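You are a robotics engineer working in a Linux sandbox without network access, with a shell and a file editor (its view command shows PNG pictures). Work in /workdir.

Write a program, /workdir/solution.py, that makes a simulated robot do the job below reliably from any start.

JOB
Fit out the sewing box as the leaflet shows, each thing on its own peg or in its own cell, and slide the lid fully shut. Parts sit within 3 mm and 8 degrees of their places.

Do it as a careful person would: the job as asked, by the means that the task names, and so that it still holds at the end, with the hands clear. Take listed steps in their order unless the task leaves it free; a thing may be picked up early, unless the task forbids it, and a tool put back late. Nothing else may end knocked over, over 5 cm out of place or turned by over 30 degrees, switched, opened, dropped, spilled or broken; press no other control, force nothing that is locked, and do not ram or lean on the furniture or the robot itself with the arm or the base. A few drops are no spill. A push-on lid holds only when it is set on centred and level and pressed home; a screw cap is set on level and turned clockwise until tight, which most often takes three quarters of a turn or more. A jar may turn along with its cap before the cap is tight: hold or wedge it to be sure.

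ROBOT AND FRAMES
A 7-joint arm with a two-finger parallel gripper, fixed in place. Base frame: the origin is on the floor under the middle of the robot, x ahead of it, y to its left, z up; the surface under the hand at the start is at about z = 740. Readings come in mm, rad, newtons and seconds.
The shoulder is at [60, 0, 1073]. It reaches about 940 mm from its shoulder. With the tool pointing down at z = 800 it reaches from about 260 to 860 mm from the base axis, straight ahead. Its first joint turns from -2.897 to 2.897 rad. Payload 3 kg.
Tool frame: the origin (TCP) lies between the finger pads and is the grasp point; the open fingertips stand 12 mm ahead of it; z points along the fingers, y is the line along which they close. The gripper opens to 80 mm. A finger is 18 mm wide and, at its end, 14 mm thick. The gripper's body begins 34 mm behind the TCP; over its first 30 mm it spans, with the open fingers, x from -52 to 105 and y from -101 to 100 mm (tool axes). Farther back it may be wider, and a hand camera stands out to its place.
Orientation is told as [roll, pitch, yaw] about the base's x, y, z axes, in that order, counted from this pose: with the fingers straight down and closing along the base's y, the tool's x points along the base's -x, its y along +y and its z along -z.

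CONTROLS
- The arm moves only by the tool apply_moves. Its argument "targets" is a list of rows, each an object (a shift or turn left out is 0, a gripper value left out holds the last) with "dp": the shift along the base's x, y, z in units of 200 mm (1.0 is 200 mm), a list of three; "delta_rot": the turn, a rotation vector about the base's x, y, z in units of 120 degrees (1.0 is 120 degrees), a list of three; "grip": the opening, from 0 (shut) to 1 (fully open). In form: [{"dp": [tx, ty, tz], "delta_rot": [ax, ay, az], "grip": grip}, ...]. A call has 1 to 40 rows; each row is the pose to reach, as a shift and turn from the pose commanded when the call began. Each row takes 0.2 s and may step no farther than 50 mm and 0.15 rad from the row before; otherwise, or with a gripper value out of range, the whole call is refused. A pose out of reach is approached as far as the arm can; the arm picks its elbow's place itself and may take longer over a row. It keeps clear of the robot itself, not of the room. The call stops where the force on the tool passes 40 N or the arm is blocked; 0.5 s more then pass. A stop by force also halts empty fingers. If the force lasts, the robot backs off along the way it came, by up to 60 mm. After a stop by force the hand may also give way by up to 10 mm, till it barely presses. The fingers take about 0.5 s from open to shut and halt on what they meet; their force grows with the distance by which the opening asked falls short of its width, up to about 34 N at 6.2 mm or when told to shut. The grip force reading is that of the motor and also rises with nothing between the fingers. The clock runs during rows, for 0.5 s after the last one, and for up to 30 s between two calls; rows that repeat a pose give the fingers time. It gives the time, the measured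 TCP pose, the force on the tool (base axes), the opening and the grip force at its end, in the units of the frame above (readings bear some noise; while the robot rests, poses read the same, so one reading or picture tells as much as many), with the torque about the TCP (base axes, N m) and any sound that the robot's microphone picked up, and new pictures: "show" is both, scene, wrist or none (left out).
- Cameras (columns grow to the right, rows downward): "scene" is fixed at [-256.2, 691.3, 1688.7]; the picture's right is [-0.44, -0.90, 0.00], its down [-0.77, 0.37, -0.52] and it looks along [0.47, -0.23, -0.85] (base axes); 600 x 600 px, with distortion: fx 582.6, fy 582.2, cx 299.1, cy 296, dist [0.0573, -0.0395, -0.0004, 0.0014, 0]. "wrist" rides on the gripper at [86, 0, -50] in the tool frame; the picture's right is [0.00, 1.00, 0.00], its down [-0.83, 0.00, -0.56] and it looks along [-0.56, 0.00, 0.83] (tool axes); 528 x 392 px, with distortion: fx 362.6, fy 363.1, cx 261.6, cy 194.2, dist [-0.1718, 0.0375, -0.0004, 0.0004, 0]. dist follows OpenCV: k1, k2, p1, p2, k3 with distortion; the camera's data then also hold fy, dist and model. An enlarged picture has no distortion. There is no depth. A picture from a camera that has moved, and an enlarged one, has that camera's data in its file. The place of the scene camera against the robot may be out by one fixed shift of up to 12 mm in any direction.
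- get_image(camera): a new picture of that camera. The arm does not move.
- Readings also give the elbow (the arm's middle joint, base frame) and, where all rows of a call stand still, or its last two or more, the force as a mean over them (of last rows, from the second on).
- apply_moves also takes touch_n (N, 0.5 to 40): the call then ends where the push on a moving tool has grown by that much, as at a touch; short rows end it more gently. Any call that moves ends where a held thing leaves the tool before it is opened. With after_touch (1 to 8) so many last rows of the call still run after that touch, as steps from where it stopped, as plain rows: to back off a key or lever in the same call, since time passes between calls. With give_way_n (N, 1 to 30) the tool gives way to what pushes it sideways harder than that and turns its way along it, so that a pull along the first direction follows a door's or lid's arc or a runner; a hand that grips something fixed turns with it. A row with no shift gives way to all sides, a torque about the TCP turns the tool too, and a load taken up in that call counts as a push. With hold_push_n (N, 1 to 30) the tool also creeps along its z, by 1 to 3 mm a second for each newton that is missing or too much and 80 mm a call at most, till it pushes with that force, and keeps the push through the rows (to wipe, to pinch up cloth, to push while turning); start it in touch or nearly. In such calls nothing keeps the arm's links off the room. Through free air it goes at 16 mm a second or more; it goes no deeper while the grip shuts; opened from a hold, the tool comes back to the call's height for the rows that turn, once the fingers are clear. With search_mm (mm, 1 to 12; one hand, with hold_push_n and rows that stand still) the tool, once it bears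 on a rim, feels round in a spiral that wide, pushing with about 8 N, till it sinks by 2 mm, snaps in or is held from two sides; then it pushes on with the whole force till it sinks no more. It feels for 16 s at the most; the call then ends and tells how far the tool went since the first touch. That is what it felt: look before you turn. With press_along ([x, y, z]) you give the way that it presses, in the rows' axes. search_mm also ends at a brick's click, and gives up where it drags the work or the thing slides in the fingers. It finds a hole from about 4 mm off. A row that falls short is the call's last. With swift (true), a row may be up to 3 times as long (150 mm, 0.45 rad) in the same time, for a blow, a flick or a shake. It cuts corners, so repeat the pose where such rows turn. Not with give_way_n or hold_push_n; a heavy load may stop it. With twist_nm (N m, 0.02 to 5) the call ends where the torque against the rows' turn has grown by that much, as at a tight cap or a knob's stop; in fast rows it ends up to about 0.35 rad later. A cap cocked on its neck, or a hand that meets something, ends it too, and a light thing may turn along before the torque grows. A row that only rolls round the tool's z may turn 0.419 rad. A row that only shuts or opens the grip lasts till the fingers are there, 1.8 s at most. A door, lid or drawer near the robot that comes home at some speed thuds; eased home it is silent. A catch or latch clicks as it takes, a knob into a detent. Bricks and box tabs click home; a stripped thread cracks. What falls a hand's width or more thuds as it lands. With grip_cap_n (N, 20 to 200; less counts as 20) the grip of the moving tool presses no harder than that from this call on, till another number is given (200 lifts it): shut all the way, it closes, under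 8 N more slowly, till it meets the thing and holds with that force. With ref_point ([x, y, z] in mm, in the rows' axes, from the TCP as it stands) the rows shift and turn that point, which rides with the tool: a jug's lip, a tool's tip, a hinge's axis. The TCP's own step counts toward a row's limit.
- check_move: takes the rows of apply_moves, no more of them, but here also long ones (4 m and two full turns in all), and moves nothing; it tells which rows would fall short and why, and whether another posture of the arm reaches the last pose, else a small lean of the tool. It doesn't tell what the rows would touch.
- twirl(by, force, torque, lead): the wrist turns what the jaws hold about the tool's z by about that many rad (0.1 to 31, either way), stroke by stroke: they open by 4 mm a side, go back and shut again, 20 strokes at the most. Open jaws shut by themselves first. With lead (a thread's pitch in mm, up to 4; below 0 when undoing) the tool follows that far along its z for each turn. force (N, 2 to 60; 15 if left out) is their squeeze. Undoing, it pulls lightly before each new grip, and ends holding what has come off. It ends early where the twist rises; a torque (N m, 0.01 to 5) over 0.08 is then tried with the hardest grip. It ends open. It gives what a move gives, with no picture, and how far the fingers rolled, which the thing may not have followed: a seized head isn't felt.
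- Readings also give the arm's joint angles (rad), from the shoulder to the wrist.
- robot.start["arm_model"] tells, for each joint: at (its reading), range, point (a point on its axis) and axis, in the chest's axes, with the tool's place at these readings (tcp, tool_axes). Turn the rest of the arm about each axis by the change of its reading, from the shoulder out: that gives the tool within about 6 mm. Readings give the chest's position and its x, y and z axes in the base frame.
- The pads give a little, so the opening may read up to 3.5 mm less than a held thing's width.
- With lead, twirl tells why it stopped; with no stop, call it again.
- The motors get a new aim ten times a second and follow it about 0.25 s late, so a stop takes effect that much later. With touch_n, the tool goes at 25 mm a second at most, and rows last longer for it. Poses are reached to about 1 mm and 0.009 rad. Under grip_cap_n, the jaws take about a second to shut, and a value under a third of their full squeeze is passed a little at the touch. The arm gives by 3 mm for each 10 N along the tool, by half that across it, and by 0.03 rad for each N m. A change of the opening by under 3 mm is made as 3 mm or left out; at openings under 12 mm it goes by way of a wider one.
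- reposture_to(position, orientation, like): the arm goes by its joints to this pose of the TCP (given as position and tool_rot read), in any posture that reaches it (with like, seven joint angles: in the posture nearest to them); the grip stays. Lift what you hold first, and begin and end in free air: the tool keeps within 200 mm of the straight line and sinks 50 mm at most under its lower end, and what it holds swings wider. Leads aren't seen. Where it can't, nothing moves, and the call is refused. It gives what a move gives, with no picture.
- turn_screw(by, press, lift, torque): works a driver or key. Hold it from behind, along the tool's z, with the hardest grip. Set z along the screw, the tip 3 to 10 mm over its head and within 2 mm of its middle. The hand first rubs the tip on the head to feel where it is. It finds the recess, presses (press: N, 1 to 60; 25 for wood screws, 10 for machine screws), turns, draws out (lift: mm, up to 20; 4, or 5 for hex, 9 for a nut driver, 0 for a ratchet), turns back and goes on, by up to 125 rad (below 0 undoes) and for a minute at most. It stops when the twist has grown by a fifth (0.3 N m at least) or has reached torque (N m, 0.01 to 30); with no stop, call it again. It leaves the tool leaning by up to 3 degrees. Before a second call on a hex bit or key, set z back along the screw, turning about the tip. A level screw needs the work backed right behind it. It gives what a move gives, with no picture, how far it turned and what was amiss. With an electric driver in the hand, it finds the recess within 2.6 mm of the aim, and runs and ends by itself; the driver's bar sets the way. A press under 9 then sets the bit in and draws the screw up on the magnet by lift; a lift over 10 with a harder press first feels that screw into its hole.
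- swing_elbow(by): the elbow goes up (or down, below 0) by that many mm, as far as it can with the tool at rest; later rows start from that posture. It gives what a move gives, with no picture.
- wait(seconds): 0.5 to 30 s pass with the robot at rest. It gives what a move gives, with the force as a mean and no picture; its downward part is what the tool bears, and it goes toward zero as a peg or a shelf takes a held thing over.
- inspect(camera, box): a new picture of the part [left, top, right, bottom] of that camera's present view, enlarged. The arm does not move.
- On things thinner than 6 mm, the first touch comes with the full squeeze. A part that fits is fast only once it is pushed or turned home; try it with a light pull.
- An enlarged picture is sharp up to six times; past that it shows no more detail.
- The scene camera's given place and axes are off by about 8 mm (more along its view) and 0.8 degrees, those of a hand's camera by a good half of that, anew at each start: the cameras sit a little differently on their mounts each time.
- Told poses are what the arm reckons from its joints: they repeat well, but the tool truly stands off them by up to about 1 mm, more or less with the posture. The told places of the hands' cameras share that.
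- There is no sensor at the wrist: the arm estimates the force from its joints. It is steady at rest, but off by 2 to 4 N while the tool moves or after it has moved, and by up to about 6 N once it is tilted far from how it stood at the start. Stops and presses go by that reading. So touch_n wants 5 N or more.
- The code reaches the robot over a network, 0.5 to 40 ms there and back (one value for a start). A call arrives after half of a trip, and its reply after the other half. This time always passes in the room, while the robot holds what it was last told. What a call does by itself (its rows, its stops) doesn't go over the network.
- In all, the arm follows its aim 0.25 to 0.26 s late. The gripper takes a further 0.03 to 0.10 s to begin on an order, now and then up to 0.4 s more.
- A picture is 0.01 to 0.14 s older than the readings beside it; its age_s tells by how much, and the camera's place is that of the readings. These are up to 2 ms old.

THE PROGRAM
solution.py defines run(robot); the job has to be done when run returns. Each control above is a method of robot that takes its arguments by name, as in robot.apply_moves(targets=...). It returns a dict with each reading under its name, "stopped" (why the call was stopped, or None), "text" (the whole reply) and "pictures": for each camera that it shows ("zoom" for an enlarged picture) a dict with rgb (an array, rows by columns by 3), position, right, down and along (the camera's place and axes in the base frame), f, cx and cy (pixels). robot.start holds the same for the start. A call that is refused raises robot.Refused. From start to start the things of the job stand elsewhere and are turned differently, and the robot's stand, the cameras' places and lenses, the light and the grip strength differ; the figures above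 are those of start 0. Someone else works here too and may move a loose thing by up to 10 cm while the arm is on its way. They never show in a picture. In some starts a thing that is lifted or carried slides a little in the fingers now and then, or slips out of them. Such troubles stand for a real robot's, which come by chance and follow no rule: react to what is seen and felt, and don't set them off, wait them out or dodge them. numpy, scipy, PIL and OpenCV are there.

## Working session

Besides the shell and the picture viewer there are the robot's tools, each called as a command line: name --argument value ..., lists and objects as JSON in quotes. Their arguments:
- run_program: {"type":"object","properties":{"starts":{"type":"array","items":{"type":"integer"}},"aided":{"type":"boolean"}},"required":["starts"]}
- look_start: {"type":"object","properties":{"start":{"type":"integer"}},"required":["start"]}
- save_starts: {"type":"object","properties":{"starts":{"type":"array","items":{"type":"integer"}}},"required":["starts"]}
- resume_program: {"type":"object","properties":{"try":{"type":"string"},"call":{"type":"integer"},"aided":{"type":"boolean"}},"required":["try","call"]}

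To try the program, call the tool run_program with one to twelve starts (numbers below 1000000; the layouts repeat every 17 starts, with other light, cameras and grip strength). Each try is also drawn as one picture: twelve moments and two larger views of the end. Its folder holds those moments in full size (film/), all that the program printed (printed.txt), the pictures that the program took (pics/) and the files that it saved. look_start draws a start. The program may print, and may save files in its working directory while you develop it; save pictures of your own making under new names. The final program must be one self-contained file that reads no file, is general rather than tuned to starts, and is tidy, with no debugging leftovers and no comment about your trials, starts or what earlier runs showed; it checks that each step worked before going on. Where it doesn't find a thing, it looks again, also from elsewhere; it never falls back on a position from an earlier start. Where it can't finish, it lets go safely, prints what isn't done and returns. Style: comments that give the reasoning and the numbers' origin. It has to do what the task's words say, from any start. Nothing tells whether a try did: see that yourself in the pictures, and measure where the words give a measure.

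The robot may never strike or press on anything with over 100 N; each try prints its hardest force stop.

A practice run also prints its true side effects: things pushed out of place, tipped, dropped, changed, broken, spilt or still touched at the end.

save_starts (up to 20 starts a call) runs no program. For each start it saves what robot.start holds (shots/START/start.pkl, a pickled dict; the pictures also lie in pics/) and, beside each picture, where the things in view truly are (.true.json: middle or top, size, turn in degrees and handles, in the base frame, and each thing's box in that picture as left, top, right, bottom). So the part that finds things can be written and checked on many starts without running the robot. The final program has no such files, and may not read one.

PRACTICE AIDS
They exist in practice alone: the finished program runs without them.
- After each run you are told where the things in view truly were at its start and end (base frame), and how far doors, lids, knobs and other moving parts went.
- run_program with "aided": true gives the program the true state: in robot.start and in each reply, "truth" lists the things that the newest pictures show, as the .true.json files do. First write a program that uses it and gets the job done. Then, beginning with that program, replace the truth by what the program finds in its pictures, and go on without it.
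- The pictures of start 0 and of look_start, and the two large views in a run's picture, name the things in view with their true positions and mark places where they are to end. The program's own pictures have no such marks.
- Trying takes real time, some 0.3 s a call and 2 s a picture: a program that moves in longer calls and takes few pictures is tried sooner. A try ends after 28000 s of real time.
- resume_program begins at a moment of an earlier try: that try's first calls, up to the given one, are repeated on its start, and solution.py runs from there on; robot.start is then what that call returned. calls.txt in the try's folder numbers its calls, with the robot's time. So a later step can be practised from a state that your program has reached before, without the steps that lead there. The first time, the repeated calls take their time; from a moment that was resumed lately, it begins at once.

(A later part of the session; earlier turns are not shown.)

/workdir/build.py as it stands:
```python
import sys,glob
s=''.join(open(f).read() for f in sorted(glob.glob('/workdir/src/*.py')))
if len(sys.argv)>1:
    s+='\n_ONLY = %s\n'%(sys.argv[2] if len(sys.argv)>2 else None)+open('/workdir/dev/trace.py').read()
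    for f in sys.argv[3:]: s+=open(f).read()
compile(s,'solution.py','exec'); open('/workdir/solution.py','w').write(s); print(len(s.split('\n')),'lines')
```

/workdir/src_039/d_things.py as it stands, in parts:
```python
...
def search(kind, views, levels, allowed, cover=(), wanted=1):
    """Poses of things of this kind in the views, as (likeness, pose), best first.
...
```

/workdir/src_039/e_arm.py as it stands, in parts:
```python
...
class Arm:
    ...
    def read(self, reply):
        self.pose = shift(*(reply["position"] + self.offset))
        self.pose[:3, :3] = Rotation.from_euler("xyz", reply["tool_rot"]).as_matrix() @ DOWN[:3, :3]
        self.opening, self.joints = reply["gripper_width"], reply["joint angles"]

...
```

```bash
cd /workdir && for s in 84 91 93 95; do python3 dev/sm.py 039_start$s | grep -v "lid depth" | cut -c1-190; done
```

```text
== 039_start84
[69s p16] locate divider holder find0.44 find0.55 find0.49 find0.64,0.52,0.52 fit0.59 find0.58 [-231.6 -134.4 9.5] tilt 0 yaw 135 
[77s p18] locate orange reel fit0.54 find0.54 [217.7 141.5 3.6] tilt 90 yaw 135 | e [-1. -0.3 -0.] tilt 90 yaw -45.0
[84s p20] locate bobbin fit0.27 find0.45 [237.5 -276.6 1.2] tilt 90 yaw -51 | e [-0.6 -0.8 0.4] tilt 90 yaw 129.0
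[93s p22] locate long divider fit0.44 find0.44 [-278. -145.4 23.9] tilt 180 yaw -135 | e [-0.1 -0.5 -0.2] tilt 0 yaw 45.0
[93s p22] plan True cost inf grip 0.6 w 5 rooms [0. 0.] (tilt 165 spin -75 r 779) (tilt 15 spin -155 r 766)
[93s p22] search roam 0 cost 1.8 w 5.0 least 2.0 way [0. 0. 0.] (tilt 10 spin -75 r 776)
[128s p24] hold 0.60 moved [-0.1 0.3 0.7] turned [0.3 0.2 -0.] w 4.4 | e [-1.2 -0.5 0.1] tilt 10 yaw 0.0
[133s p24] let go  [252.5 -65.6 16.4] force [-0.6, -0.7, 0.1] q [-10 10 37]
[262s p43] STOP None [751.0, 424.6, 1027.3] [0.1, 0.9, 0.5] 80.0 ['out of reach, approached as far as the arm can: row 5 (row 5: the arm is stretched; short by 29.0 mm and 0.0 rad)']
[263s p43] STOP None [748.7, 424.1, 1036.2] [1.7, 0.0, 0.5] 80.0 ['out of reach, approached as far as the arm can: row 1 (row 1: the arm is stretched; short by 31.0 mm and 0.0 rad)']
[267s p43] POSTURE reposture_to [43. 65. -22. 26. -4. 85. -100.] [63. -20. 5. 151. 2. 50. 67.] [209.3, 372.2, 1003.4] None
[273s p43] STOP None [783.0, 377.5, 1027.3] [0.3, 0.1, 1.2] 80.0 ['out of reach, approached as far as the arm can: row 24 (row 24: the arm is stretched; short by 17.0 mm and 0.07 rad)']
[288s p44] STOP None [780.2, 378.1, 1036.9] [1.5, 0.8, 0.1] 80.0 ['out of reach, approached as far as the arm can: row 1 (row 1: the arm is stretched; short by 31.0 mm and 0.0 rad)']
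[292s p44] POSTURE reposture_to [36. 66. -10. 23. -15. 86. -98.] [64. -21. 4. 151. 2. 49. 67.] [209.6, 371.9, 1004.3] None
   ok: lon 58/50 0.7
[348s p52] locate short divider fit0.56 find0.54 [-231.3 -135.4 24.2] tilt 0 yaw 45 | e [-1.4 -0.7 0.1] tilt 0 yaw 45.0
[348s p52] plan True cost 0.3 grip 0.0 w 5 rooms [8.4 10.] (tilt 0 spin -72 r 752) (tilt 0 spin -69 r 739)
[361s p54] hold 0.39 moved [-0. 0.1 0.] turned [0.5 -0.3 -0.1] w 4.2 | e [-2. -1. 0.2] tilt 0 yaw 32.0
[370s p54] let go  [0.1 0.3 -0.2] force [-0.1, 0.7, 3.6] q [-27 30 53]
[380s p56] seat short divider fit0.26 find0.41,0.29,0.24 s0.24 NOT err 0.0 mm 0.0 deg [0. -0. 0.] | e [-0.6 -1.1 0.5] tilt 0 yaw 31.0
[394s p58] locate short divider fit0.31 find0.32,0.29,0.24 HOME err 1.4 mm 0.1 deg [1.4 0.2 -0.2] | e [0.3 -0. 0.2] tilt 0 yaw 31.0
   ok: sho 51/42 0.5, pin 62/56 0.4
[491s p72] locate orange reel fit0.63 [218.2 140.9 3.5] tilt 90 yaw 135 | e [-1.2 -0.6 0.4] tilt 90 yaw -45.0
[491s p72] plan False cost 62.0 grip 6.0 w 34 rooms [1.6 10.] (tilt 22 spin 58 r 843) (tilt 0 spin 11 r 630)
[491s p72] search roam 0 cost 13.5 w 41.6 least 16.2 way [0. 0. 0.] (tilt 38 spin 90 r 845)
[519s p74] hold 0.64 moved [0. -0.1 -0.1] turned [-0.3 -0.1 0.4] w 39.6 | e [-0.7 -0.5 0.3] tilt 112 yaw 169.0
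[523s p74] let go  [255.6 -121.3 -2.3] force [0.1, 0.4, -0.4] q [-12 13 34]
[531s p76] locate orange reel fit0.61 [210. -74.3 12.7] tilt 90 yaw -28 | e [-0.4 -0.3 0.4] tilt 90 yaw 152.0
[531s p76] plan False cost 9.8 grip 1.5 w 25.9 rooms [6.1 7.4] (tilt 22 spin -19 r 630) (tilt 53 spin -106 r 625)
[545s p78] hold 0.54 moved [0.2 0.2 1.] turned [-0.1 0.5 -0.1] w 25.2 | e [-0.3 0.5 1.] tilt 15 yaw 25.0
[550s p78] let go  [302.2 -125.3 -2.5] force [-1.6, 0.8, 6.6] q [4 34 87]
   ok: ora 68/50 0.3, gre 67/64 0.3
[626s p92] locate purple reel fit0.67 [253.7 150.6 3.3] tilt 90 yaw 138 | e [-0.6 -0.7 0.1] tilt 90 yaw 138.0
[626s p92] plan False cost 15.9 grip 5.3 w 25.9 rooms [5.9 10.] (tilt 22 spin -28 r 842) (tilt 53 spin -106 r 624)
[643s p94] hold 0.58 moved [1.3 -0.6 0.6] turned [-0. 0.1 -0.1] w 25.1 | e [-0. -0.3 -0.5] tilt 165 yaw -12.0
[647s p94] let go  [218.3 -125.9 -2.8] force [-2.1, 0.9, 6.4] q [-3 39 90]
   ok: pur 66/65 0.2, thi 42/45 0.7, bob 54/32 0.8, bob 56/54 0.7, bob 71/52 0.9, bob 69/58 0.7
[907s p132] locate bobbin fit0.46 find0.46 [238.7 -277.1 0.8] tilt 90 yaw -51 | e [-0.6 -0.7 0.3] tilt 90 yaw 129.0
[907s p132] plan False cost 13.7 grip 0.4 w 20.2 rooms [1.7 4.5] (tilt 45 spin -40 r 433) (tilt 15 spin 18 r 537)
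[926s p134] hold 0.34 moved [-0.1 0.1 -0.1] turned [-0. 0.2 0.] w 18.2 | e [-1.2 -0.5 -0.3] tilt 150 yaw -116.0
[930s p134] let go  [279.7 -126.5 -17.6] force [-0.5, 2.1, 3.7] q [18 20 13]
   ok: bob 72/58 0.7, tap 60/74 0.7, pin 54/49 1.4
[1060s p156] recheck ['0.3', '1.3', '0.4', '0.3', '0.1', '0.3', '0.4', '0.9', '1.3', '0.9', '0.9', '0.9', '0.7', '0.6', '1.1']
[1097s p158] locate lid fit0.70 [48.9 -216.4 11.5] tilt 0 yaw -45 
[1102s p160] locate box fit0.68 [0. 0. 29.5] tilt 0 yaw -59 | e [-0.8 -0.1 -0.2] tilt 0 yaw -59.0
[1112s p163] hold 0.46 moved [0.2 -0.6 0.3] turned [0. 0.3 -0.] w 23.0 
[1116s p164] hold 0.36 moved [0.1 -0.4 -0.1] turned [0. -0. 0.] w 23.0 
[1133s p168] let go  force [0.0, -0.6, -2.7] q [13 -13 48]
[1143s p170] track box True 0.62 [526.4 589.3 747.8] -58.6
[1143s p170] locate lid fit0.68 [104.5 -0.1 61.9] tilt 0 yaw -59 
[1169s p172] locate lid fit0.62 [1.9 -0.1 61.4] tilt 0 yaw -59 
[1170s p172] end cpu 345s mem 651 MB
== 039_start91
[75s p16] locate thimble find0.68 find0.71 find0.37,0.29,0.16 find0.80,0.78,0.77 fit0.24 find0.42 [373.5 67.9 -0.8] tilt 90 yaw 76 | e [0.6 0.4 -0.7] tilt 95 yaw -100.0
[83s p18] locate bobbin fit0.24 find0.41,0.14,0.13 [281.6 -290.4 3.4] tilt 90 yaw 140 | e [0.1 -1.7 2.2] tilt 90 yaw -40.0
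[97s p20] locate long divider fit0.54 find0.54 [-378.9 -25. 3.] tilt 94 yaw 6 | e [1.2 1.2 -0.1] tilt 94 yaw 6.0
[97s p20] plan False cost 7.1 grip 6.0 w 13.5 rooms [10. 6.3] (tilt 12 spin -33 r 780) (tilt 15 spin 28 r 584)
[128s p22] hold 0.65 moved [-0. -0.2 0.4] turned [-0.1 -0.1 -0.1] w 12.2 | e [0.8 -0.1 0.2] tilt 90 yaw 15.0
[133s p22] let go  [240.1 -70.3 -17.2] force [0.0, -0.1, 2.3] q [16 14 22]
[141s p24] locate long divider fit0.55 find0.55 [240.1 -58. 5.6] tilt 90 yaw 15 | e [1.2 -0.1 -0.3] tilt 90 yaw 15.0
[141s p24] plan False cost 30.3 grip 6.0 w 13.5 rooms [2.5 2.2] (tilt 50 spin 25 r 661) (tilt 40 spin 31 r 652)
[170s p26] hold 0.32 moved [0.6 -0.1 -1.2] turned [1.5 -0.4 -1.9] w 12.2 | e [1.1 -3.3 0.1] tilt 3 yaw 10.0
[176s p26] let go  [240.5 -69.9 -5.7] force [-1.2, -1.6, 1.6] q [36 22 36]
   ok: lon 60/45 0.7, sho 53/48 0.7, sho 54/48 0.5, pin 68/68 0.6, ora 64/61 0.4, gre 64/63 0.6
[422s p64] locate purple reel fit0.68 [301.9 197.8 8.5] tilt 0 yaw -0 | e [1.4 0.6 -0.3] tilt 0 yaw -83.0
[422s p64] plan False cost 10.9 grip 0.0 w 25.9 rooms [7.8 10.] (tilt 45 spin 119 r 874) (tilt 30 spin -77 r 559)
[445s p66] hold 0.61 moved [-0.3 -0. 0.5] turned [-0.1 -0.1 -0.1] w 24.8 | e [0.8 1. -0.7] tilt 15 yaw 82.0
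[449s p66] let go  [168.6 -159.7 -2.5] force [-0.4, -0.3, 0.3] q [-12 24 67]
   ok: pur 65/64 0.4
[491s p74] locate thimble fit0.54 find0.54 [373.7 69.6 -0.4] tilt 95 yaw 77 | e [0.7 0.4 -0.4] tilt 94 yaw -101.0
[491s p74] plan False cost 17.1 grip 7.2 w 16.5 rooms [3.9 4.9] (tilt 10 spin -97 r 784) (tilt 15 spin 12 r 557)
[508s p76] hold 0.48 moved [-0.2 -0.3 1.7] turned [0.1 -2.1 0.4] w 15.3 | e [1.3 -0.3 -0.3] tilt 87 yaw -4.0
[512s p76] let go  [126.8 -159.8 -22.6] force [-1.8, -0.3, 2.7] q [14 14 14]
[519s p78] locate thimble fit0.55 find0.56 [209.7 -116.1 8.] tilt 96 yaw -92 | e [1.3 -0.1 -0.9] tilt 94 yaw 1.0
[519s p78] plan False cost 5.3 grip 1.5 w 16.5 rooms [2.7 5.1] (tilt 6 spin 10 r 555) (tilt 0 spin -33 r 554)
[534s p80] hold 0.62 moved [-0. -0. 0.6] turned [-0. 0.2 -0.1] w 16.3 | e [0.7 0.3 0.1] tilt 88 yaw -46.0
[538s p80] let go  [127.4 -159.3 -22.9] force [-0.3, 0.1, 1.4] q [-3 4 23]
[545s p82] locate thimble fit0.54 find0.43 [210.6 -115.3 8.3] tilt 96 yaw -135 | e [1.6 -0.1 -0.7] tilt 95 yaw -41.0
[545s p82] plan False cost 27.8 grip 1.4 w 16.5 rooms [0.8 7.7] (tilt 51 spin -49 r 565) (tilt 30 spin 58 r 556)
[564s p84] hold 0.62 moved [0.1 -0.1 -0.8] turned [0.2 0.5 -0.3] w 15.0 | e [-0.5 1.1 -1.] tilt 15 yaw 19.0
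[568s p84] let go  [127. -159.4 -19.7] force [-0.7, -0.6, 0.6] q [26 17 42]
   ok: thi 67/51 0.9, bob 58/31 0.6, bob 73/63 0.9, bob 71/59 0.8, bob 68/64 0.8
[792s p116] locate bobbin fit0.47 find0.42,0.12 [281.6 -287. 0.9] tilt 90 yaw 140 | e [1.2 0.2 -0.2] tilt 90 yaw -40.0
[792s p116] plan False cost 14.6 grip 4.5 w 20.2 rooms [2.7 4.2] (tilt 30 spin -13 r 421) (tilt 30 spin 73 r 542)
[813s p118] hold 0.32 moved [0.1 -0. 0.4] turned [-0. 0.6 0.] w 18.1 | e [0.3 0.9 -0.2] tilt 149 yaw 80.0
[817s p118] let go  [194.8 -86.5 -18.4] force [0.1, -1.2, -0.2] q [26 10 48]
   ok: bob 73/60 0.8, tap 76/78 0.8, pin 53/55 0.9
[972s p142] recheck ['0.7', '0.7', '0.8', '0.5', '0.7', '0.7', '0.6', '0.9', '0.8', '0.9', '0.8', '0.7', '0.6', '0.9', '0.7']
[1008s p144] locate lid fit0.74 [3.2 -182.7 11.9] tilt 0 yaw -45 
[1013s p146] locate box fit0.66 [-0. 0. 29.5] tilt 0 yaw -45 | e [1.3 0.6 -0.2] tilt 0 yaw -45.0
[1023s p149] hold 0.58 moved [0. -0.3 0.4] turned [0. 0. -0.] w 22.9 
[1028s p150] hold 0.40 moved [-0.2 -0.2 0.4] turned [0. -0.1 0.] w 22.9 
[1046s p154] let go  force [0.7, -2.3, 0.5] q [11 -10 41]
[1054s p156] locate lid fit0.73 [104.3 0.2 60.8] tilt 0 yaw -45 
[1078s p158] locate lid fit0.61 [2.1 0.3 61.] tilt 0 yaw -45 
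[1080s p158] end cpu 255s mem 718 MB
== 039_start93
[66s p16] locate bobbin find0.66 find0.56 find0.65 find0.75,0.71,0.45 fit0.20 find0.46 [196.1 -288.7 0.9] tilt 90 yaw 145 | e [1.4 -0.9 0.3] tilt 90 yaw -36.0
[73s p18] locate pincushion fit0.39 find0.52 [-373.8 -153.5 16.2] tilt 16 yaw 1 | e [1. -1.3 -0.2] tilt 16 yaw 74.0
   ok: lon 51/42 0.6
[140s p26] locate short divider fit0.52 find0.52 [-200.3 -38.5 23.7] tilt 0 yaw 45 | e [0.6 -0.8 0.] tilt 0 yaw 45.0
[140s p26] plan True cost 0.0 grip 0.0 w 5 rooms [8.2 10.] (tilt 0 spin -77 r 733) (tilt 0 spin -65 r 671)
[152s p28] hold 0.37 moved [-0.1 0. -0.1] turned [0. -0.3 -0.] w 4.2 | e [0.6 -1.2 -0.5] tilt 0 yaw 45.0
[159s p28] STOP touch r3o [344.2, 609.5, 815.4] [-0.2, 1.4, -0.2] 4.2 []
[160s p29] hold 0.38 moved [-0. -0. -0.] turned [0.1 -0.2 -0.] w 4.2 | e [-0.6 -1.1 -0.4] tilt 0 yaw 45.0
[169s p29] let go  [-0.2 0. -0.5] force [-0.9, 0.4, 3.3] q [6 -6 39]
[178s p31] seat short divider fit0.41 find0.41,0.26,0.25 s0.40 HOME err 0.4 mm 0.0 deg [-0.3 -0.1 -0.3] | e [0.7 -1.2 0.3] tilt 0 yaw 45.0
   ok: sho 52/44 0.5, pin 55/69 0.3, ora 67/60 0.4
[309s p51] locate green reel fit0.64 [385.1 81.5 3.1] tilt 90 yaw 44 | e [0.7 -1.2 0.5] tilt 90 yaw -135.0
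[309s p51] plan False cost 8.2 grip 0.0 w 25.9 rooms [4.6 10.] (tilt 45 spin 58 r 763) (tilt 30 spin 25 r 591)
[325s p53] hold 0.57 moved [0. -0.1 0.8] turned [0.1 0.3 -0.1] w 25.2 | e [0.3 -0.6 0.2] tilt 165 yaw -94.0
[329s p53] let go  [285.7 -116.3 -3.4] force [-0.1, 0.8, 2.5] q [34 24 21]
   ok: gre 63/59 0.7
[372s p61] locate purple reel fit0.64 [207.7 130. 3.6] tilt 90 yaw 138 | e [1.2 -0.7 0.7] tilt 90 yaw -42.0
[372s p61] plan False cost 3.7 grip 0.2 w 25.9 rooms [4.8 4.8] (tilt 10 spin -41 r 788) (tilt 10 spin -81 r 607)
[385s p63] hold 0.47 moved [0.4 0.2 1.2] turned [0. -0.1 0.1] w 24.8 | e [0.5 -0.2 0.8] tilt 90 yaw -90.0
[390s p63] let go  [244.2 -101. -9.8] force [-0.4, 0.2, 2.7] q [-12 4 17]
[397s p65] locate purple reel fit0.57 find0.56 [286.7 -57.3 12.3] tilt 90 yaw 89 | e [0.5 -0.9 0.2] tilt 90 yaw -91.0
[397s p65] plan False cost 7.9 grip 0.0 w 25.9 rooms [6.4 10.] (tilt 45 spin -82 r 618) (tilt 30 spin 25 r 591)
[415s p67] hold 0.55 moved [-0.1 -0. 0.1] turned [0.1 0.3 -0.1] w 25.2 | e [1. -1. 0.3] tilt 15 yaw -56.0
[419s p67] let go  [244.3 -115.9 -3.1] force [-1.1, 1.8, 3.7] q [30 31 23]
   ok: pur 55/63 0.3, thi 61/49 1.1, bob 55/34 1.0, bob 65/62 0.9
[598s p93] locate bobbin fit0.70 [162. -173.2 6.] tilt 0 yaw -0 | e [0.8 -1. -0.2] tilt 0 yaw 58.0
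[598s p93] plan True cost 18.0 grip 4.9 w 20.2 rooms [6.4 1.5] (tilt 15 spin 26 r 488) (tilt 15 spin 75 r 672)
[616s p95] hold 0.38 moved [-0.7 -0.1 1.8] turned [0. -0.7 0.] w 18.2 | e [1.5 -0.8 0.8] tilt 0 yaw 116.0
[622s p95] let go  [0.1 0.2 13.1] force [0.3, 1.6, 0.9] q [-3 -24 31]
[630s p97] seat bobbin fit0.55 find0.56 s0.53 HOME err 0.7 mm 0.1 deg [-0.1 0.2 0.7] | e [0.7 -0.6 -0.5] tilt 0 yaw 116.0
[638s p99] locate bobbin fit0.48 find0.48 [114.6 -279.9 1.9] tilt 39 yaw -54 | e [0.6 -0.9 -0.8] tilt 38 yaw 130.0
[638s p99] plan False cost 9.1 grip 2.8 w 20.2 rooms [3.5 7.1] (tilt 9 spin -58 r 384) (tilt 15 spin -79 r 583)
[660s p101] hold 0.59 moved [0.1 0. 0.8] turned [-0.1 -0.1 -0.1] w 19.0 | e [0.9 -0.5 0.1] tilt 15 yaw 84.0
[664s p101] let go  [315.6 -39.9 -20.3] force [0.5, 0.8, 1.7] q [-7 17 48]
[672s p103] locate bobbin fit0.72 [302. -86.5 6.1] tilt 0 yaw 0 | e [0.9 -0.7 0.1] tilt 0 yaw 84.0
[672s p103] plan True cost 17.4 grip 4.9 w 20.2 rooms [9. 1.4] (tilt 0 spin -34 r 583) (tilt 0 spin -49 r 646)
[690s p105] hold 0.28 moved [-0.4 0.3 2.4] turned [-6.1 -0.2 -0.] w 19.0 | e [0.8 -0.6 -0.1] tilt 6 yaw 96.0
[697s p106] hold 0.47 moved [0. 0.3 0.1] turned [0.2 0.1 -0.] w 19.0 | e [1. -0.6 -0.3] tilt 0 yaw -114.0
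[702s p106] let go  [-0.1 0.6 11.4] force [0.6, 0.6, 0.1] q [32 -29 35]
[710s p108] seat bobbin fit0.57 find0.56 s0.55 HOME err 0.8 mm 0.1 deg [0.1 -0.2 0.8] | e [0.8 -1. -0.6] tilt 0 yaw -113.0
[719s p110] locate bobbin fit0.44 find0.43 [196.3 -288.1 0.7] tilt 90 yaw 144 | e [1.7 -0.6 0.3] tilt 90 yaw -36.0
[719s p110] plan False cost 15.4 grip 2.8 w 20.2 rooms [4.3 4.3] (tilt 10 spin -35 r 365) (tilt 50 spin -4 r 584)
[740s p112] hold 0.68 moved [0.2 1. 1.] turned [-0. 0.1 0.] w 18.0 | e [1.3 -0.8 -0.2] tilt 29 yaw -35.0
[744s p112] let go  [284.7 -41.4 -18.3] force [1.2, -1.3, 3.5] q [-20 -8 89]
   ok: bob 73/57 0.9, tap 75/74 0.5
[835s p127] locate pincushion fit0.49 find0.48 [-373.5 -153.2 16.] tilt 18 yaw 1 | e [0.9 -1.2 -0.4] tilt 16 yaw 74.0
[835s p127] plan True cost 20.0 grip 1.4 w 49.6 rooms [7.5 2.2] (tilt 6 spin -23 r 755) (tilt 15 spin 62 r 686)
[853s p129] hold 0.59 moved [-0.1 0. 0.7] turned [-0.4 -1.2 0.1] w 48.5 | e [0.1 -0.9 0.5] tilt 2 yaw 136.0
[853s p129] track box True 0.44 [396.8 607.2 749.5] -45.5
[862s p129] let go  [0.7 -0.3 29.5] force [0.3, 0.4, -0.9] q [19 -2 51]
[871s p131] track box True 0.67 [390.3 601. 748.8] -45.0
[871s p131] seat pincushion fit0.50 find0.51 s0.47 HOME err 10.3 mm 0.1 deg [0.6 10.3 -0.8] | e [0.6 -0.8 -0.3] tilt 0 yaw 135.0
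[882s p131] drag True pincushion [-7.7 -6.9 0.]
[888s p133] seat pincushion fit0.31 find0.51,0.18 s0.48 HOME err 1.6 mm 0.0 deg [1.2 0. -1.1] | e [1.1 -0.3 -0.7] tilt 0 yaw 135.0
[899s p136] recheck ['0.4', '0.5', '0.7', '0.4', '0.6', '0.8', '0.3', '0.7', '1.3', '0.8', '0.7', '0.6', '0.8', '0.5', '1.4']
[938s p138] locate lid fit0.69 [2.7 -183. 12.4] tilt 0 yaw -45 
[944s p140] locate box fit0.63 [-0. -0. 29.5] tilt 0 yaw -45 | e [0.7 -1.2 -0.1] tilt 0 yaw -45.0
[956s p143] hold 0.51 moved [0.2 -0.5 0.3] turned [0. 0.3 -0.] w 23.0 
[961s p144] hold 0.29 moved [0.1 -0.3 -0.1] turned [0. -0.1 0.] w 23.0 
[979s p148] let go  force [0.6, 0.5, -2.2] q [-12 12 41]
[989s p150] track box True 0.63 [391.7 600.2 748.1] -45.0
[989s p150] locate lid fit0.60 find0.59 [103.2 -0.5 60.9] tilt 0 yaw -45 
[1016s p152] track box True 0.72 [390.4 601.2 748.3] -45.0
[1016s p152] locate lid fit0.58 find0.58 [2. 0.1 61.3] tilt 0 yaw -45 
[1018s p152] end cpu 275s mem 359 MB
== 039_start95
[90s p20] locate bobbin fit0.24 find0.24,0.20 find0.24,0.22,0.12 find0.28,0.23,0.18 fit0.31 find0.30 [254.1 -280.2 2.3] tilt 43 yaw -35 | e [1.2 1.1 -0.7] tilt 44 yaw 157.0
   ok: lon 62/40 0.7, sho 54/43 0.3
[214s p34] locate short divider fit0.54 find0.54 [-199.6 -38.7 23.5] tilt 0 yaw 45 | e [-0. -0.5 -0.1] tilt 0 yaw 45.0
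[214s p34] plan True cost 0.0 grip 0.0 w 5 rooms [8. 10.] (tilt 0 spin -70 r 686) (tilt 0 spin -50 r 635)
[226s p36] hold 0.33 moved [0.3 0.4 2.5] turned [0.4 -4.1 0.3] w 4.1 | e [0.9 0.3 2.5] tilt 1 yaw 45.0
[234s p36] STOP touch r12 [466.4, 487.0, 788.1] [-1.8, -0.2, 1.4] 4.3 []
[234s p36] let go  [-0.7 0.4 3.7] force [-1.8, -0.2, 1.4] q [12 -12 40]
[244s p38] seat short divider fit0.39 find0.39,0.25,0.24 s0.38 HOME err 0.5 mm 0.3 deg [-0.1 0.4 -0.2] | e [0.4 0. 0.1] tilt 0 yaw 45.0
   ok: pin 52/68 0.4
[299s p46] locate orange reel fit0.65 [236.3 120.3 3.5] tilt 90 yaw -53 | e [1.1 1.2 0.1] tilt 90 yaw -53.0
[299s p46] plan False cost 4.4 grip 1.5 w 25.9 rooms [8.2 8.5] (tilt 5 spin -43 r 793) (tilt 5 spin -70 r 574)
[313s p48] hold 0.53 moved [-0.1 0.3 0.3] turned [-0. 0.4 -0.1] w 24.9 | e [0.9 0.6 0.1] tilt 90 yaw -90.0
[317s p48] let go  [327.8 -161.5 -10.] force [-2.0, -1.2, 3.8] q [-9 7 18]
[324s p50] locate orange reel fit0.61 [285.7 -118.7 13.6] tilt 90 yaw -90 | e [1.1 0.2 0.7] tilt 90 yaw -90.0
[324s p50] plan False cost 6.3 grip 0.0 w 25.9 rooms [7.3 10.] (tilt 45 spin -70 r 585) (tilt 30 spin 36 r 560)
[340s p52] hold 0.51 moved [-0. 0. -0.1] turned [-0. 1. 0.] w 24.9 | e [1.3 0.3 -0.] tilt 15 yaw 86.0
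[344s p52] let go  [327.5 -176.1 -3.] force [-0.6, -1.1, 3.3] q [29 31 28]
   ok: ora 64/57 0.3, gre 65/67 0.6
[427s p66] locate purple reel fit0.62 [279.1 172.4 8.5] tilt 0 yaw -0 | e [1.3 0.5 0.] tilt 0 yaw -176.0
[427s p66] plan True cost 8.9 grip 0.4 w 25.9 rooms [10. 8.8] (tilt 22 spin -47 r 849) (tilt 22 spin -34 r 700)
[433s p67] grasp False opening 40.0
[448s p71] locate purple reel fit0.00 find find0.65 fit0.70 [364.3 154. 8.] tilt 0 yaw -0 | e [1.7 1.3 -0.5] tilt 0 yaw -176.0
[448s p71] plan True cost 11.7 grip 0.4 w 25.9 rooms [9.4 6.5] (tilt 30 spin 108 r 853) (tilt 30 spin 116 r 699)
[465s p73] hold 0.56 moved [0.1 -0. 0.4] turned [0.1 0.5 0.1] w 24.1 | e [1.1 0.7 -0.1] tilt 1 yaw -147.0
[465s p73] track box True 0.63 [461.1 531.7 747.6] -44.9
[470s p73] let go  [-0.4 0.1 23.] force [-1.2, 0.0, 1.7] q [-9 -44 5]
[480s p75] track box True 0.71 [460.6 532.3 748.2] -44.9
[480s p75] seat purple reel fit0.64 s0.63 HOME err 0.2 mm 0.1 deg [-0. 0.1 -0.2] | e [0.7 1.1 0.1] tilt 0 yaw -146.0
[487s p77] locate thimble fit0.60 find0.60 [191.9 93.8 10.4] tilt 0 yaw 0 | e [0.8 1.3 -0.3] tilt 0 yaw -45.0
[487s p77] plan True cost 12.2 grip 1.4 w 16.5 rooms [9.2 1.1] (tilt 7 spin 82 r 759) (tilt 7 spin -46 r 704)
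[505s p79] hold 0.45 moved [-0.1 0.3 0.2] turned [0. -0.1 0.] w 14.5 | e [0.8 0.7 -0.1] tilt 1 yaw -165.0
[505s p79] track box True 0.65 [461.7 533. 748.4] -45.4
[510s p79] let go  [-0.6 0.1 9.5] force [-1.7, 0.1, 1.1] q [-2 2 56]
[518s p81] track box True 0.64 [460.9 532.2 748.1] -44.9
[518s p81] seat thimble fit0.54 find0.21,0.19,0.17 s0.52 HOME err 0.9 mm 0.0 deg [0. -0.6 -0.8] | e [1.3 0.9 -0.2] tilt 0 yaw -166.0
[533s p83] locate bobbin block fit0.56 find0.56 [-214.5 -129.1 15.4] tilt 0 yaw 40 | e [0.9 0.3 0.2] tilt 0 yaw -140.0
[533s p83] plan True cost 11.1 grip 1.9 w 36.2 rooms [10. 4.9] (tilt 0 spin 12 r 602) (tilt 0 spin -54 r 620)
[549s p85] hold 0.25 moved [0.3 0.9 0.2] turned [-0.2 -0.4 -0.2] w 35.1 | e [1.3 1.3 -0.1] tilt 1 yaw 135.0
[549s p85] track box True 0.69 [461.9 532.2 748.4] -44.8
[554s p85] let go  [0.1 0.5 17.9] force [-1.4, -0.1, 1.9] q [-12 11 35]
[564s p87] track box True 0.63 [460.5 532.2 748.3] -44.8
[564s p87] seat bobbin block fit0.27 find0.27,0.25,0.16 s0.27 HOME err 2.9 mm 0.8 deg [-0.5 2.9 -0.5] | e [0.8 1. 0.2] tilt 0 yaw 134.0
[586s p87] drag True bobbin block [-1.7 -2.4 0.]
[593s p89] seat bobbin block fit0.27 find0.27,0.22,0.11 s0.27 HOME err 1.0 mm 1.0 deg [0.2 -0.8 -0.5] | e [1. 1.1 -0.1] tilt 0 yaw 134.0
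   ok: bob 74/64 1.0, bob 72/60 0.8, bob 59/63 0.9
[734s p109] locate bobbin fit0.41 find0.42 [254.7 -280.7 3.3] tilt 43 yaw -40 | e [1.4 0.7 -0.5] tilt 44 yaw 155.0
[734s p109] plan False cost 8.9 grip 2.8 w 20.2 rooms [4.1 7.1] (tilt 13 spin -17 r 410) (tilt 15 spin -105 r 542)
[752s p111] hold 0.27 moved [0.9 0.5 0.2] turned [0. -10.5 0.1] w 18.3 | e [2.1 0.9 -1.6] tilt 19 yaw 124.0
[757s p111] let go  [-192.9 -148.5 -19.8] force [-1.7, -0.6, 1.5] q [-8 35 50]
   ok: bob 74/58 1.0, tap 78/75 0.8, pin 46/49 0.9
[898s p133] recheck ['0.5', '0.7', '0.9', '0.5', '0.3', '0.5', '0.2', '0.8', '0.8', '0.7', '0.7', '0.7', '0.7', '0.9', '0.7']
[934s p135] locate lid fit0.70 [21.3 -179.5 12.5] tilt 0 yaw 141 
[938s p137] locate box fit0.66 [0. 0. 29.5] tilt 0 yaw -45 | e [0.9 1.4 -0.1] tilt 0 yaw -45.0
[950s p140] hold 0.55 moved [-0.2 0.4 0.3] turned [0. 0.1 -0.] w 22.9 
[959s p141] hold 0.29 moved [0. -0.2 -0.1] turned [0. 0.2 0.] w 22.9 
[977s p145] let go  force [-0.4, -2.0, -0.7] q [-8 8 40]
[985s p147] locate lid fit0.71 [103.4 0.3 60.9] tilt 0 yaw -45 
[1009s p149] locate lid fit0.60 find0.60 [2.3 0.4 61.1] tilt 0 yaw -45 
[1010s p149] end cpu 287s mem 378 MB
```

```bash
cd /workdir && cat > dev/anom.py <<'E'
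import sys,glob,re,collections
import numpy as np
for d in sorted(glob.glob('/workdir/runs/'+sys.argv[1])):
    L=open(d+'/trace.txt').read().split('\n'); out=[]; part=None; moves=collections.Counter()
    for l in L:
        m=re.search(r'\] (?:locate|seat|reseat) ([a-z ]+?) (?:fit|find|s0|NONE|\[|HOME)',l)
        if m: part=m.group(1)
        m=re.search(r'est-true \[(.*?)\] tilt (\d+) yaw (\S+)',l); flag=False
        if m:
            e=np.array(m.group(1).split(),float)
            if np.linalg.norm(e)>4 and part!='lid': flag=True
            if ' tab ' in l:
                y=float(re.search(r'yaw (\S+) \|',l).group(1))
                if abs((y-float(m.group(3))+180)%360-180)>4 or 'False' in l: flag=True
            t=re.search(r'\] tilt (\d+) yaw \S+ \|',l)
            if t and part in('thimble',) and abs(int(t.group(1))-int(m.group(2)))>15: flag=True
        if ' grasp True' in l: moves[part]+=1
        if any(k in l for k in('DROPPED','NONE','Traceback','make_room','force on','blocked','thud')): flag=True
        if flag: out.append(re.sub(r' +',' ',l)[:170])
    many={k:v for k,v in moves.items() if v>{'bobbin':7,'short divider':4}.get(k,3)}
    print('==',d.split('/')[-1],many or '',L[-2][:40]); print('\n'.join(out[:14])) if out else None
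E
python3 dev/anom.py '039_*'; awk 'length>120' src/*.py; python3 build.py dev None
```

```text
== 039_start101  [1046s p155] end cpu 254s mem 375 MB
[164s p28] STOP stopped in row 3: the force on the tool changed by as much as was asked; the commanded pose now lies on the ro [485.1, 606.3, 815.8] [0.1, -0.8, 1.5] 4.3 
[172s p29] STOP stopped in row 3: the force on the tool changed by as much as was asked; the commanded pose now lies on the ro [485.0, 606.5, 815.8] [0.4, -1.1, 0.6] 4.3 
[355s p52] hold 0.07 moved [0. 0. 0.] turned [0. 0. 0.] w 23.8 | est-true [10.1 -5.2 0.2] tilt 102 yaw 104.0
[509s p75] DROPPED off home [ 220.9 -125.1 65.7] force [0.4, 0.2, -0.5] q [ 28 -12 40]
== 039_start80  [854s p132] end cpu 232s mem 373 MB
== 039_start84  [1170s p172] end cpu 345s mem 651 MB
[937s p136] locate bobbin fit0.72 [ 300.1 -169.1 6.2] tilt 0 yaw 90 | est-true [-0.4 -4.1 -4.2] tilt 151 yaw -115.0
== 039_start89  [938s p140] end cpu 273s mem 355 MB
== 039_start90  [956s p143] end cpu 263s mem 335 MB
== 039_start91 {'thimble': 4} [1080s p158] end cpu 255s mem 718 MB
[824s p120] locate bobbin fit0.73 [ 214.7 -130.2 6.2] tilt 0 yaw 150 | est-true [ 4.3 -1.9 -4.7] tilt 150 yaw 80.0
== 039_start92  [916s p146] end cpu 246s mem 356 MB
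[128s p26] locate short divider fit0.47 find0.43 [-273.4 -115.2 19.1] tilt 0 yaw -0 | est-true [ 1. 0.1 -4. ] tilt 0 yaw 0.0
[148s p28] hold 0.31 moved [-0.3 0.2 0.7] turned [-0.1 1.2 0.6] w 4.4 | est-true [ 0.6 -0.7 -4. ] tilt 1 yaw -3.0
== 039_start93  [1018s p152] end cpu 275s mem 359 MB
[159s p28] STOP stopped in row 3: the force on the tool changed by as much as was asked; the commanded pose now lies on the ro [344.2, 609.5, 815.4] [-0.2, 1.4, -0.2] 4.2
== 039_start94 {'tape measure': 10} [1196s p185] end cpu 284s mem 344 MB
[701s p109] tab False [ 269.6 -149.2 9.9] tilt 0 yaw 120 | est-true [-0.2 0.4 -0.6] tilt 0 yaw 120.0
[733s p114] tab True [ 269.7 -149.3 10.3] tilt 0 yaw -146 | est-true [-0.3 0.3 -0.2] tilt 0 yaw 30.0
[772s p120] tab False [ 269.3 -148.9 9.8] tilt 0 yaw -165 | est-true [-0.3 0.3 -0.5] tilt 0 yaw 6.0
[812s p126] tab False [ 269.8 -149. 9.7] tilt 0 yaw -157 | est-true [-0.2 1.1 -0.5] tilt 0 yaw -3.0
[852s p132] tab False [ 270.1 -149. 10. ] tilt 0 yaw -168 | est-true [-0. 0.9 -0.5] tilt 0 yaw -15.0
[892s p138] tab True [ 269.2 -148.3 9.8] tilt 0 yaw -164 | est-true [-0.1 0.9 -0.4] tilt 0 yaw -22.0
[932s p144] tab False [ 269.8 -148.3 9.9] tilt 0 yaw -161 | est-true [ 0.2 0.5 -0.5] tilt 0 yaw -28.0
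[973s p150] tab False [ 269.6 -148.7 10. ] tilt 0 yaw -166 | est-true [-0.4 0.5 -0.4] tilt 0 yaw -44.0
== 039_start95  [1010s p149] end cpu 287s mem 378 MB
[234s p36] STOP stopped in row 12: the force on the tool changed by as much as was asked; the commanded pose now lies on the r [466.4, 487.0, 788.1] [-1.8, -0.2, 1.4] 4.3
== 039_start96  [963s p151] end cpu 217s mem 320 MB
[675s p104] STOP stopped in row 16: the force on the tool changed by as much as was asked; the commanded pose now lies on the r [346.9, 592.9, 800.3] [-1.0, 0.7, 2.4] 18.
== 039_start97 {'long divider': 4} [1059s p152] end cpu 248s mem 508 MB
[86s p17] DROPPED off home [-283.2 -10.6 87. ] force [1.3, -1.2, 1.2] q [ 7 -8 47]
[155s p26] STOP stopped in row 19: the force on the tool changed by as much as was asked; the commanded pose now lies on the r [263.9, 673.8, 937.1] [1.1, 1.0, 2.7] 33.0 
2614 lines
```

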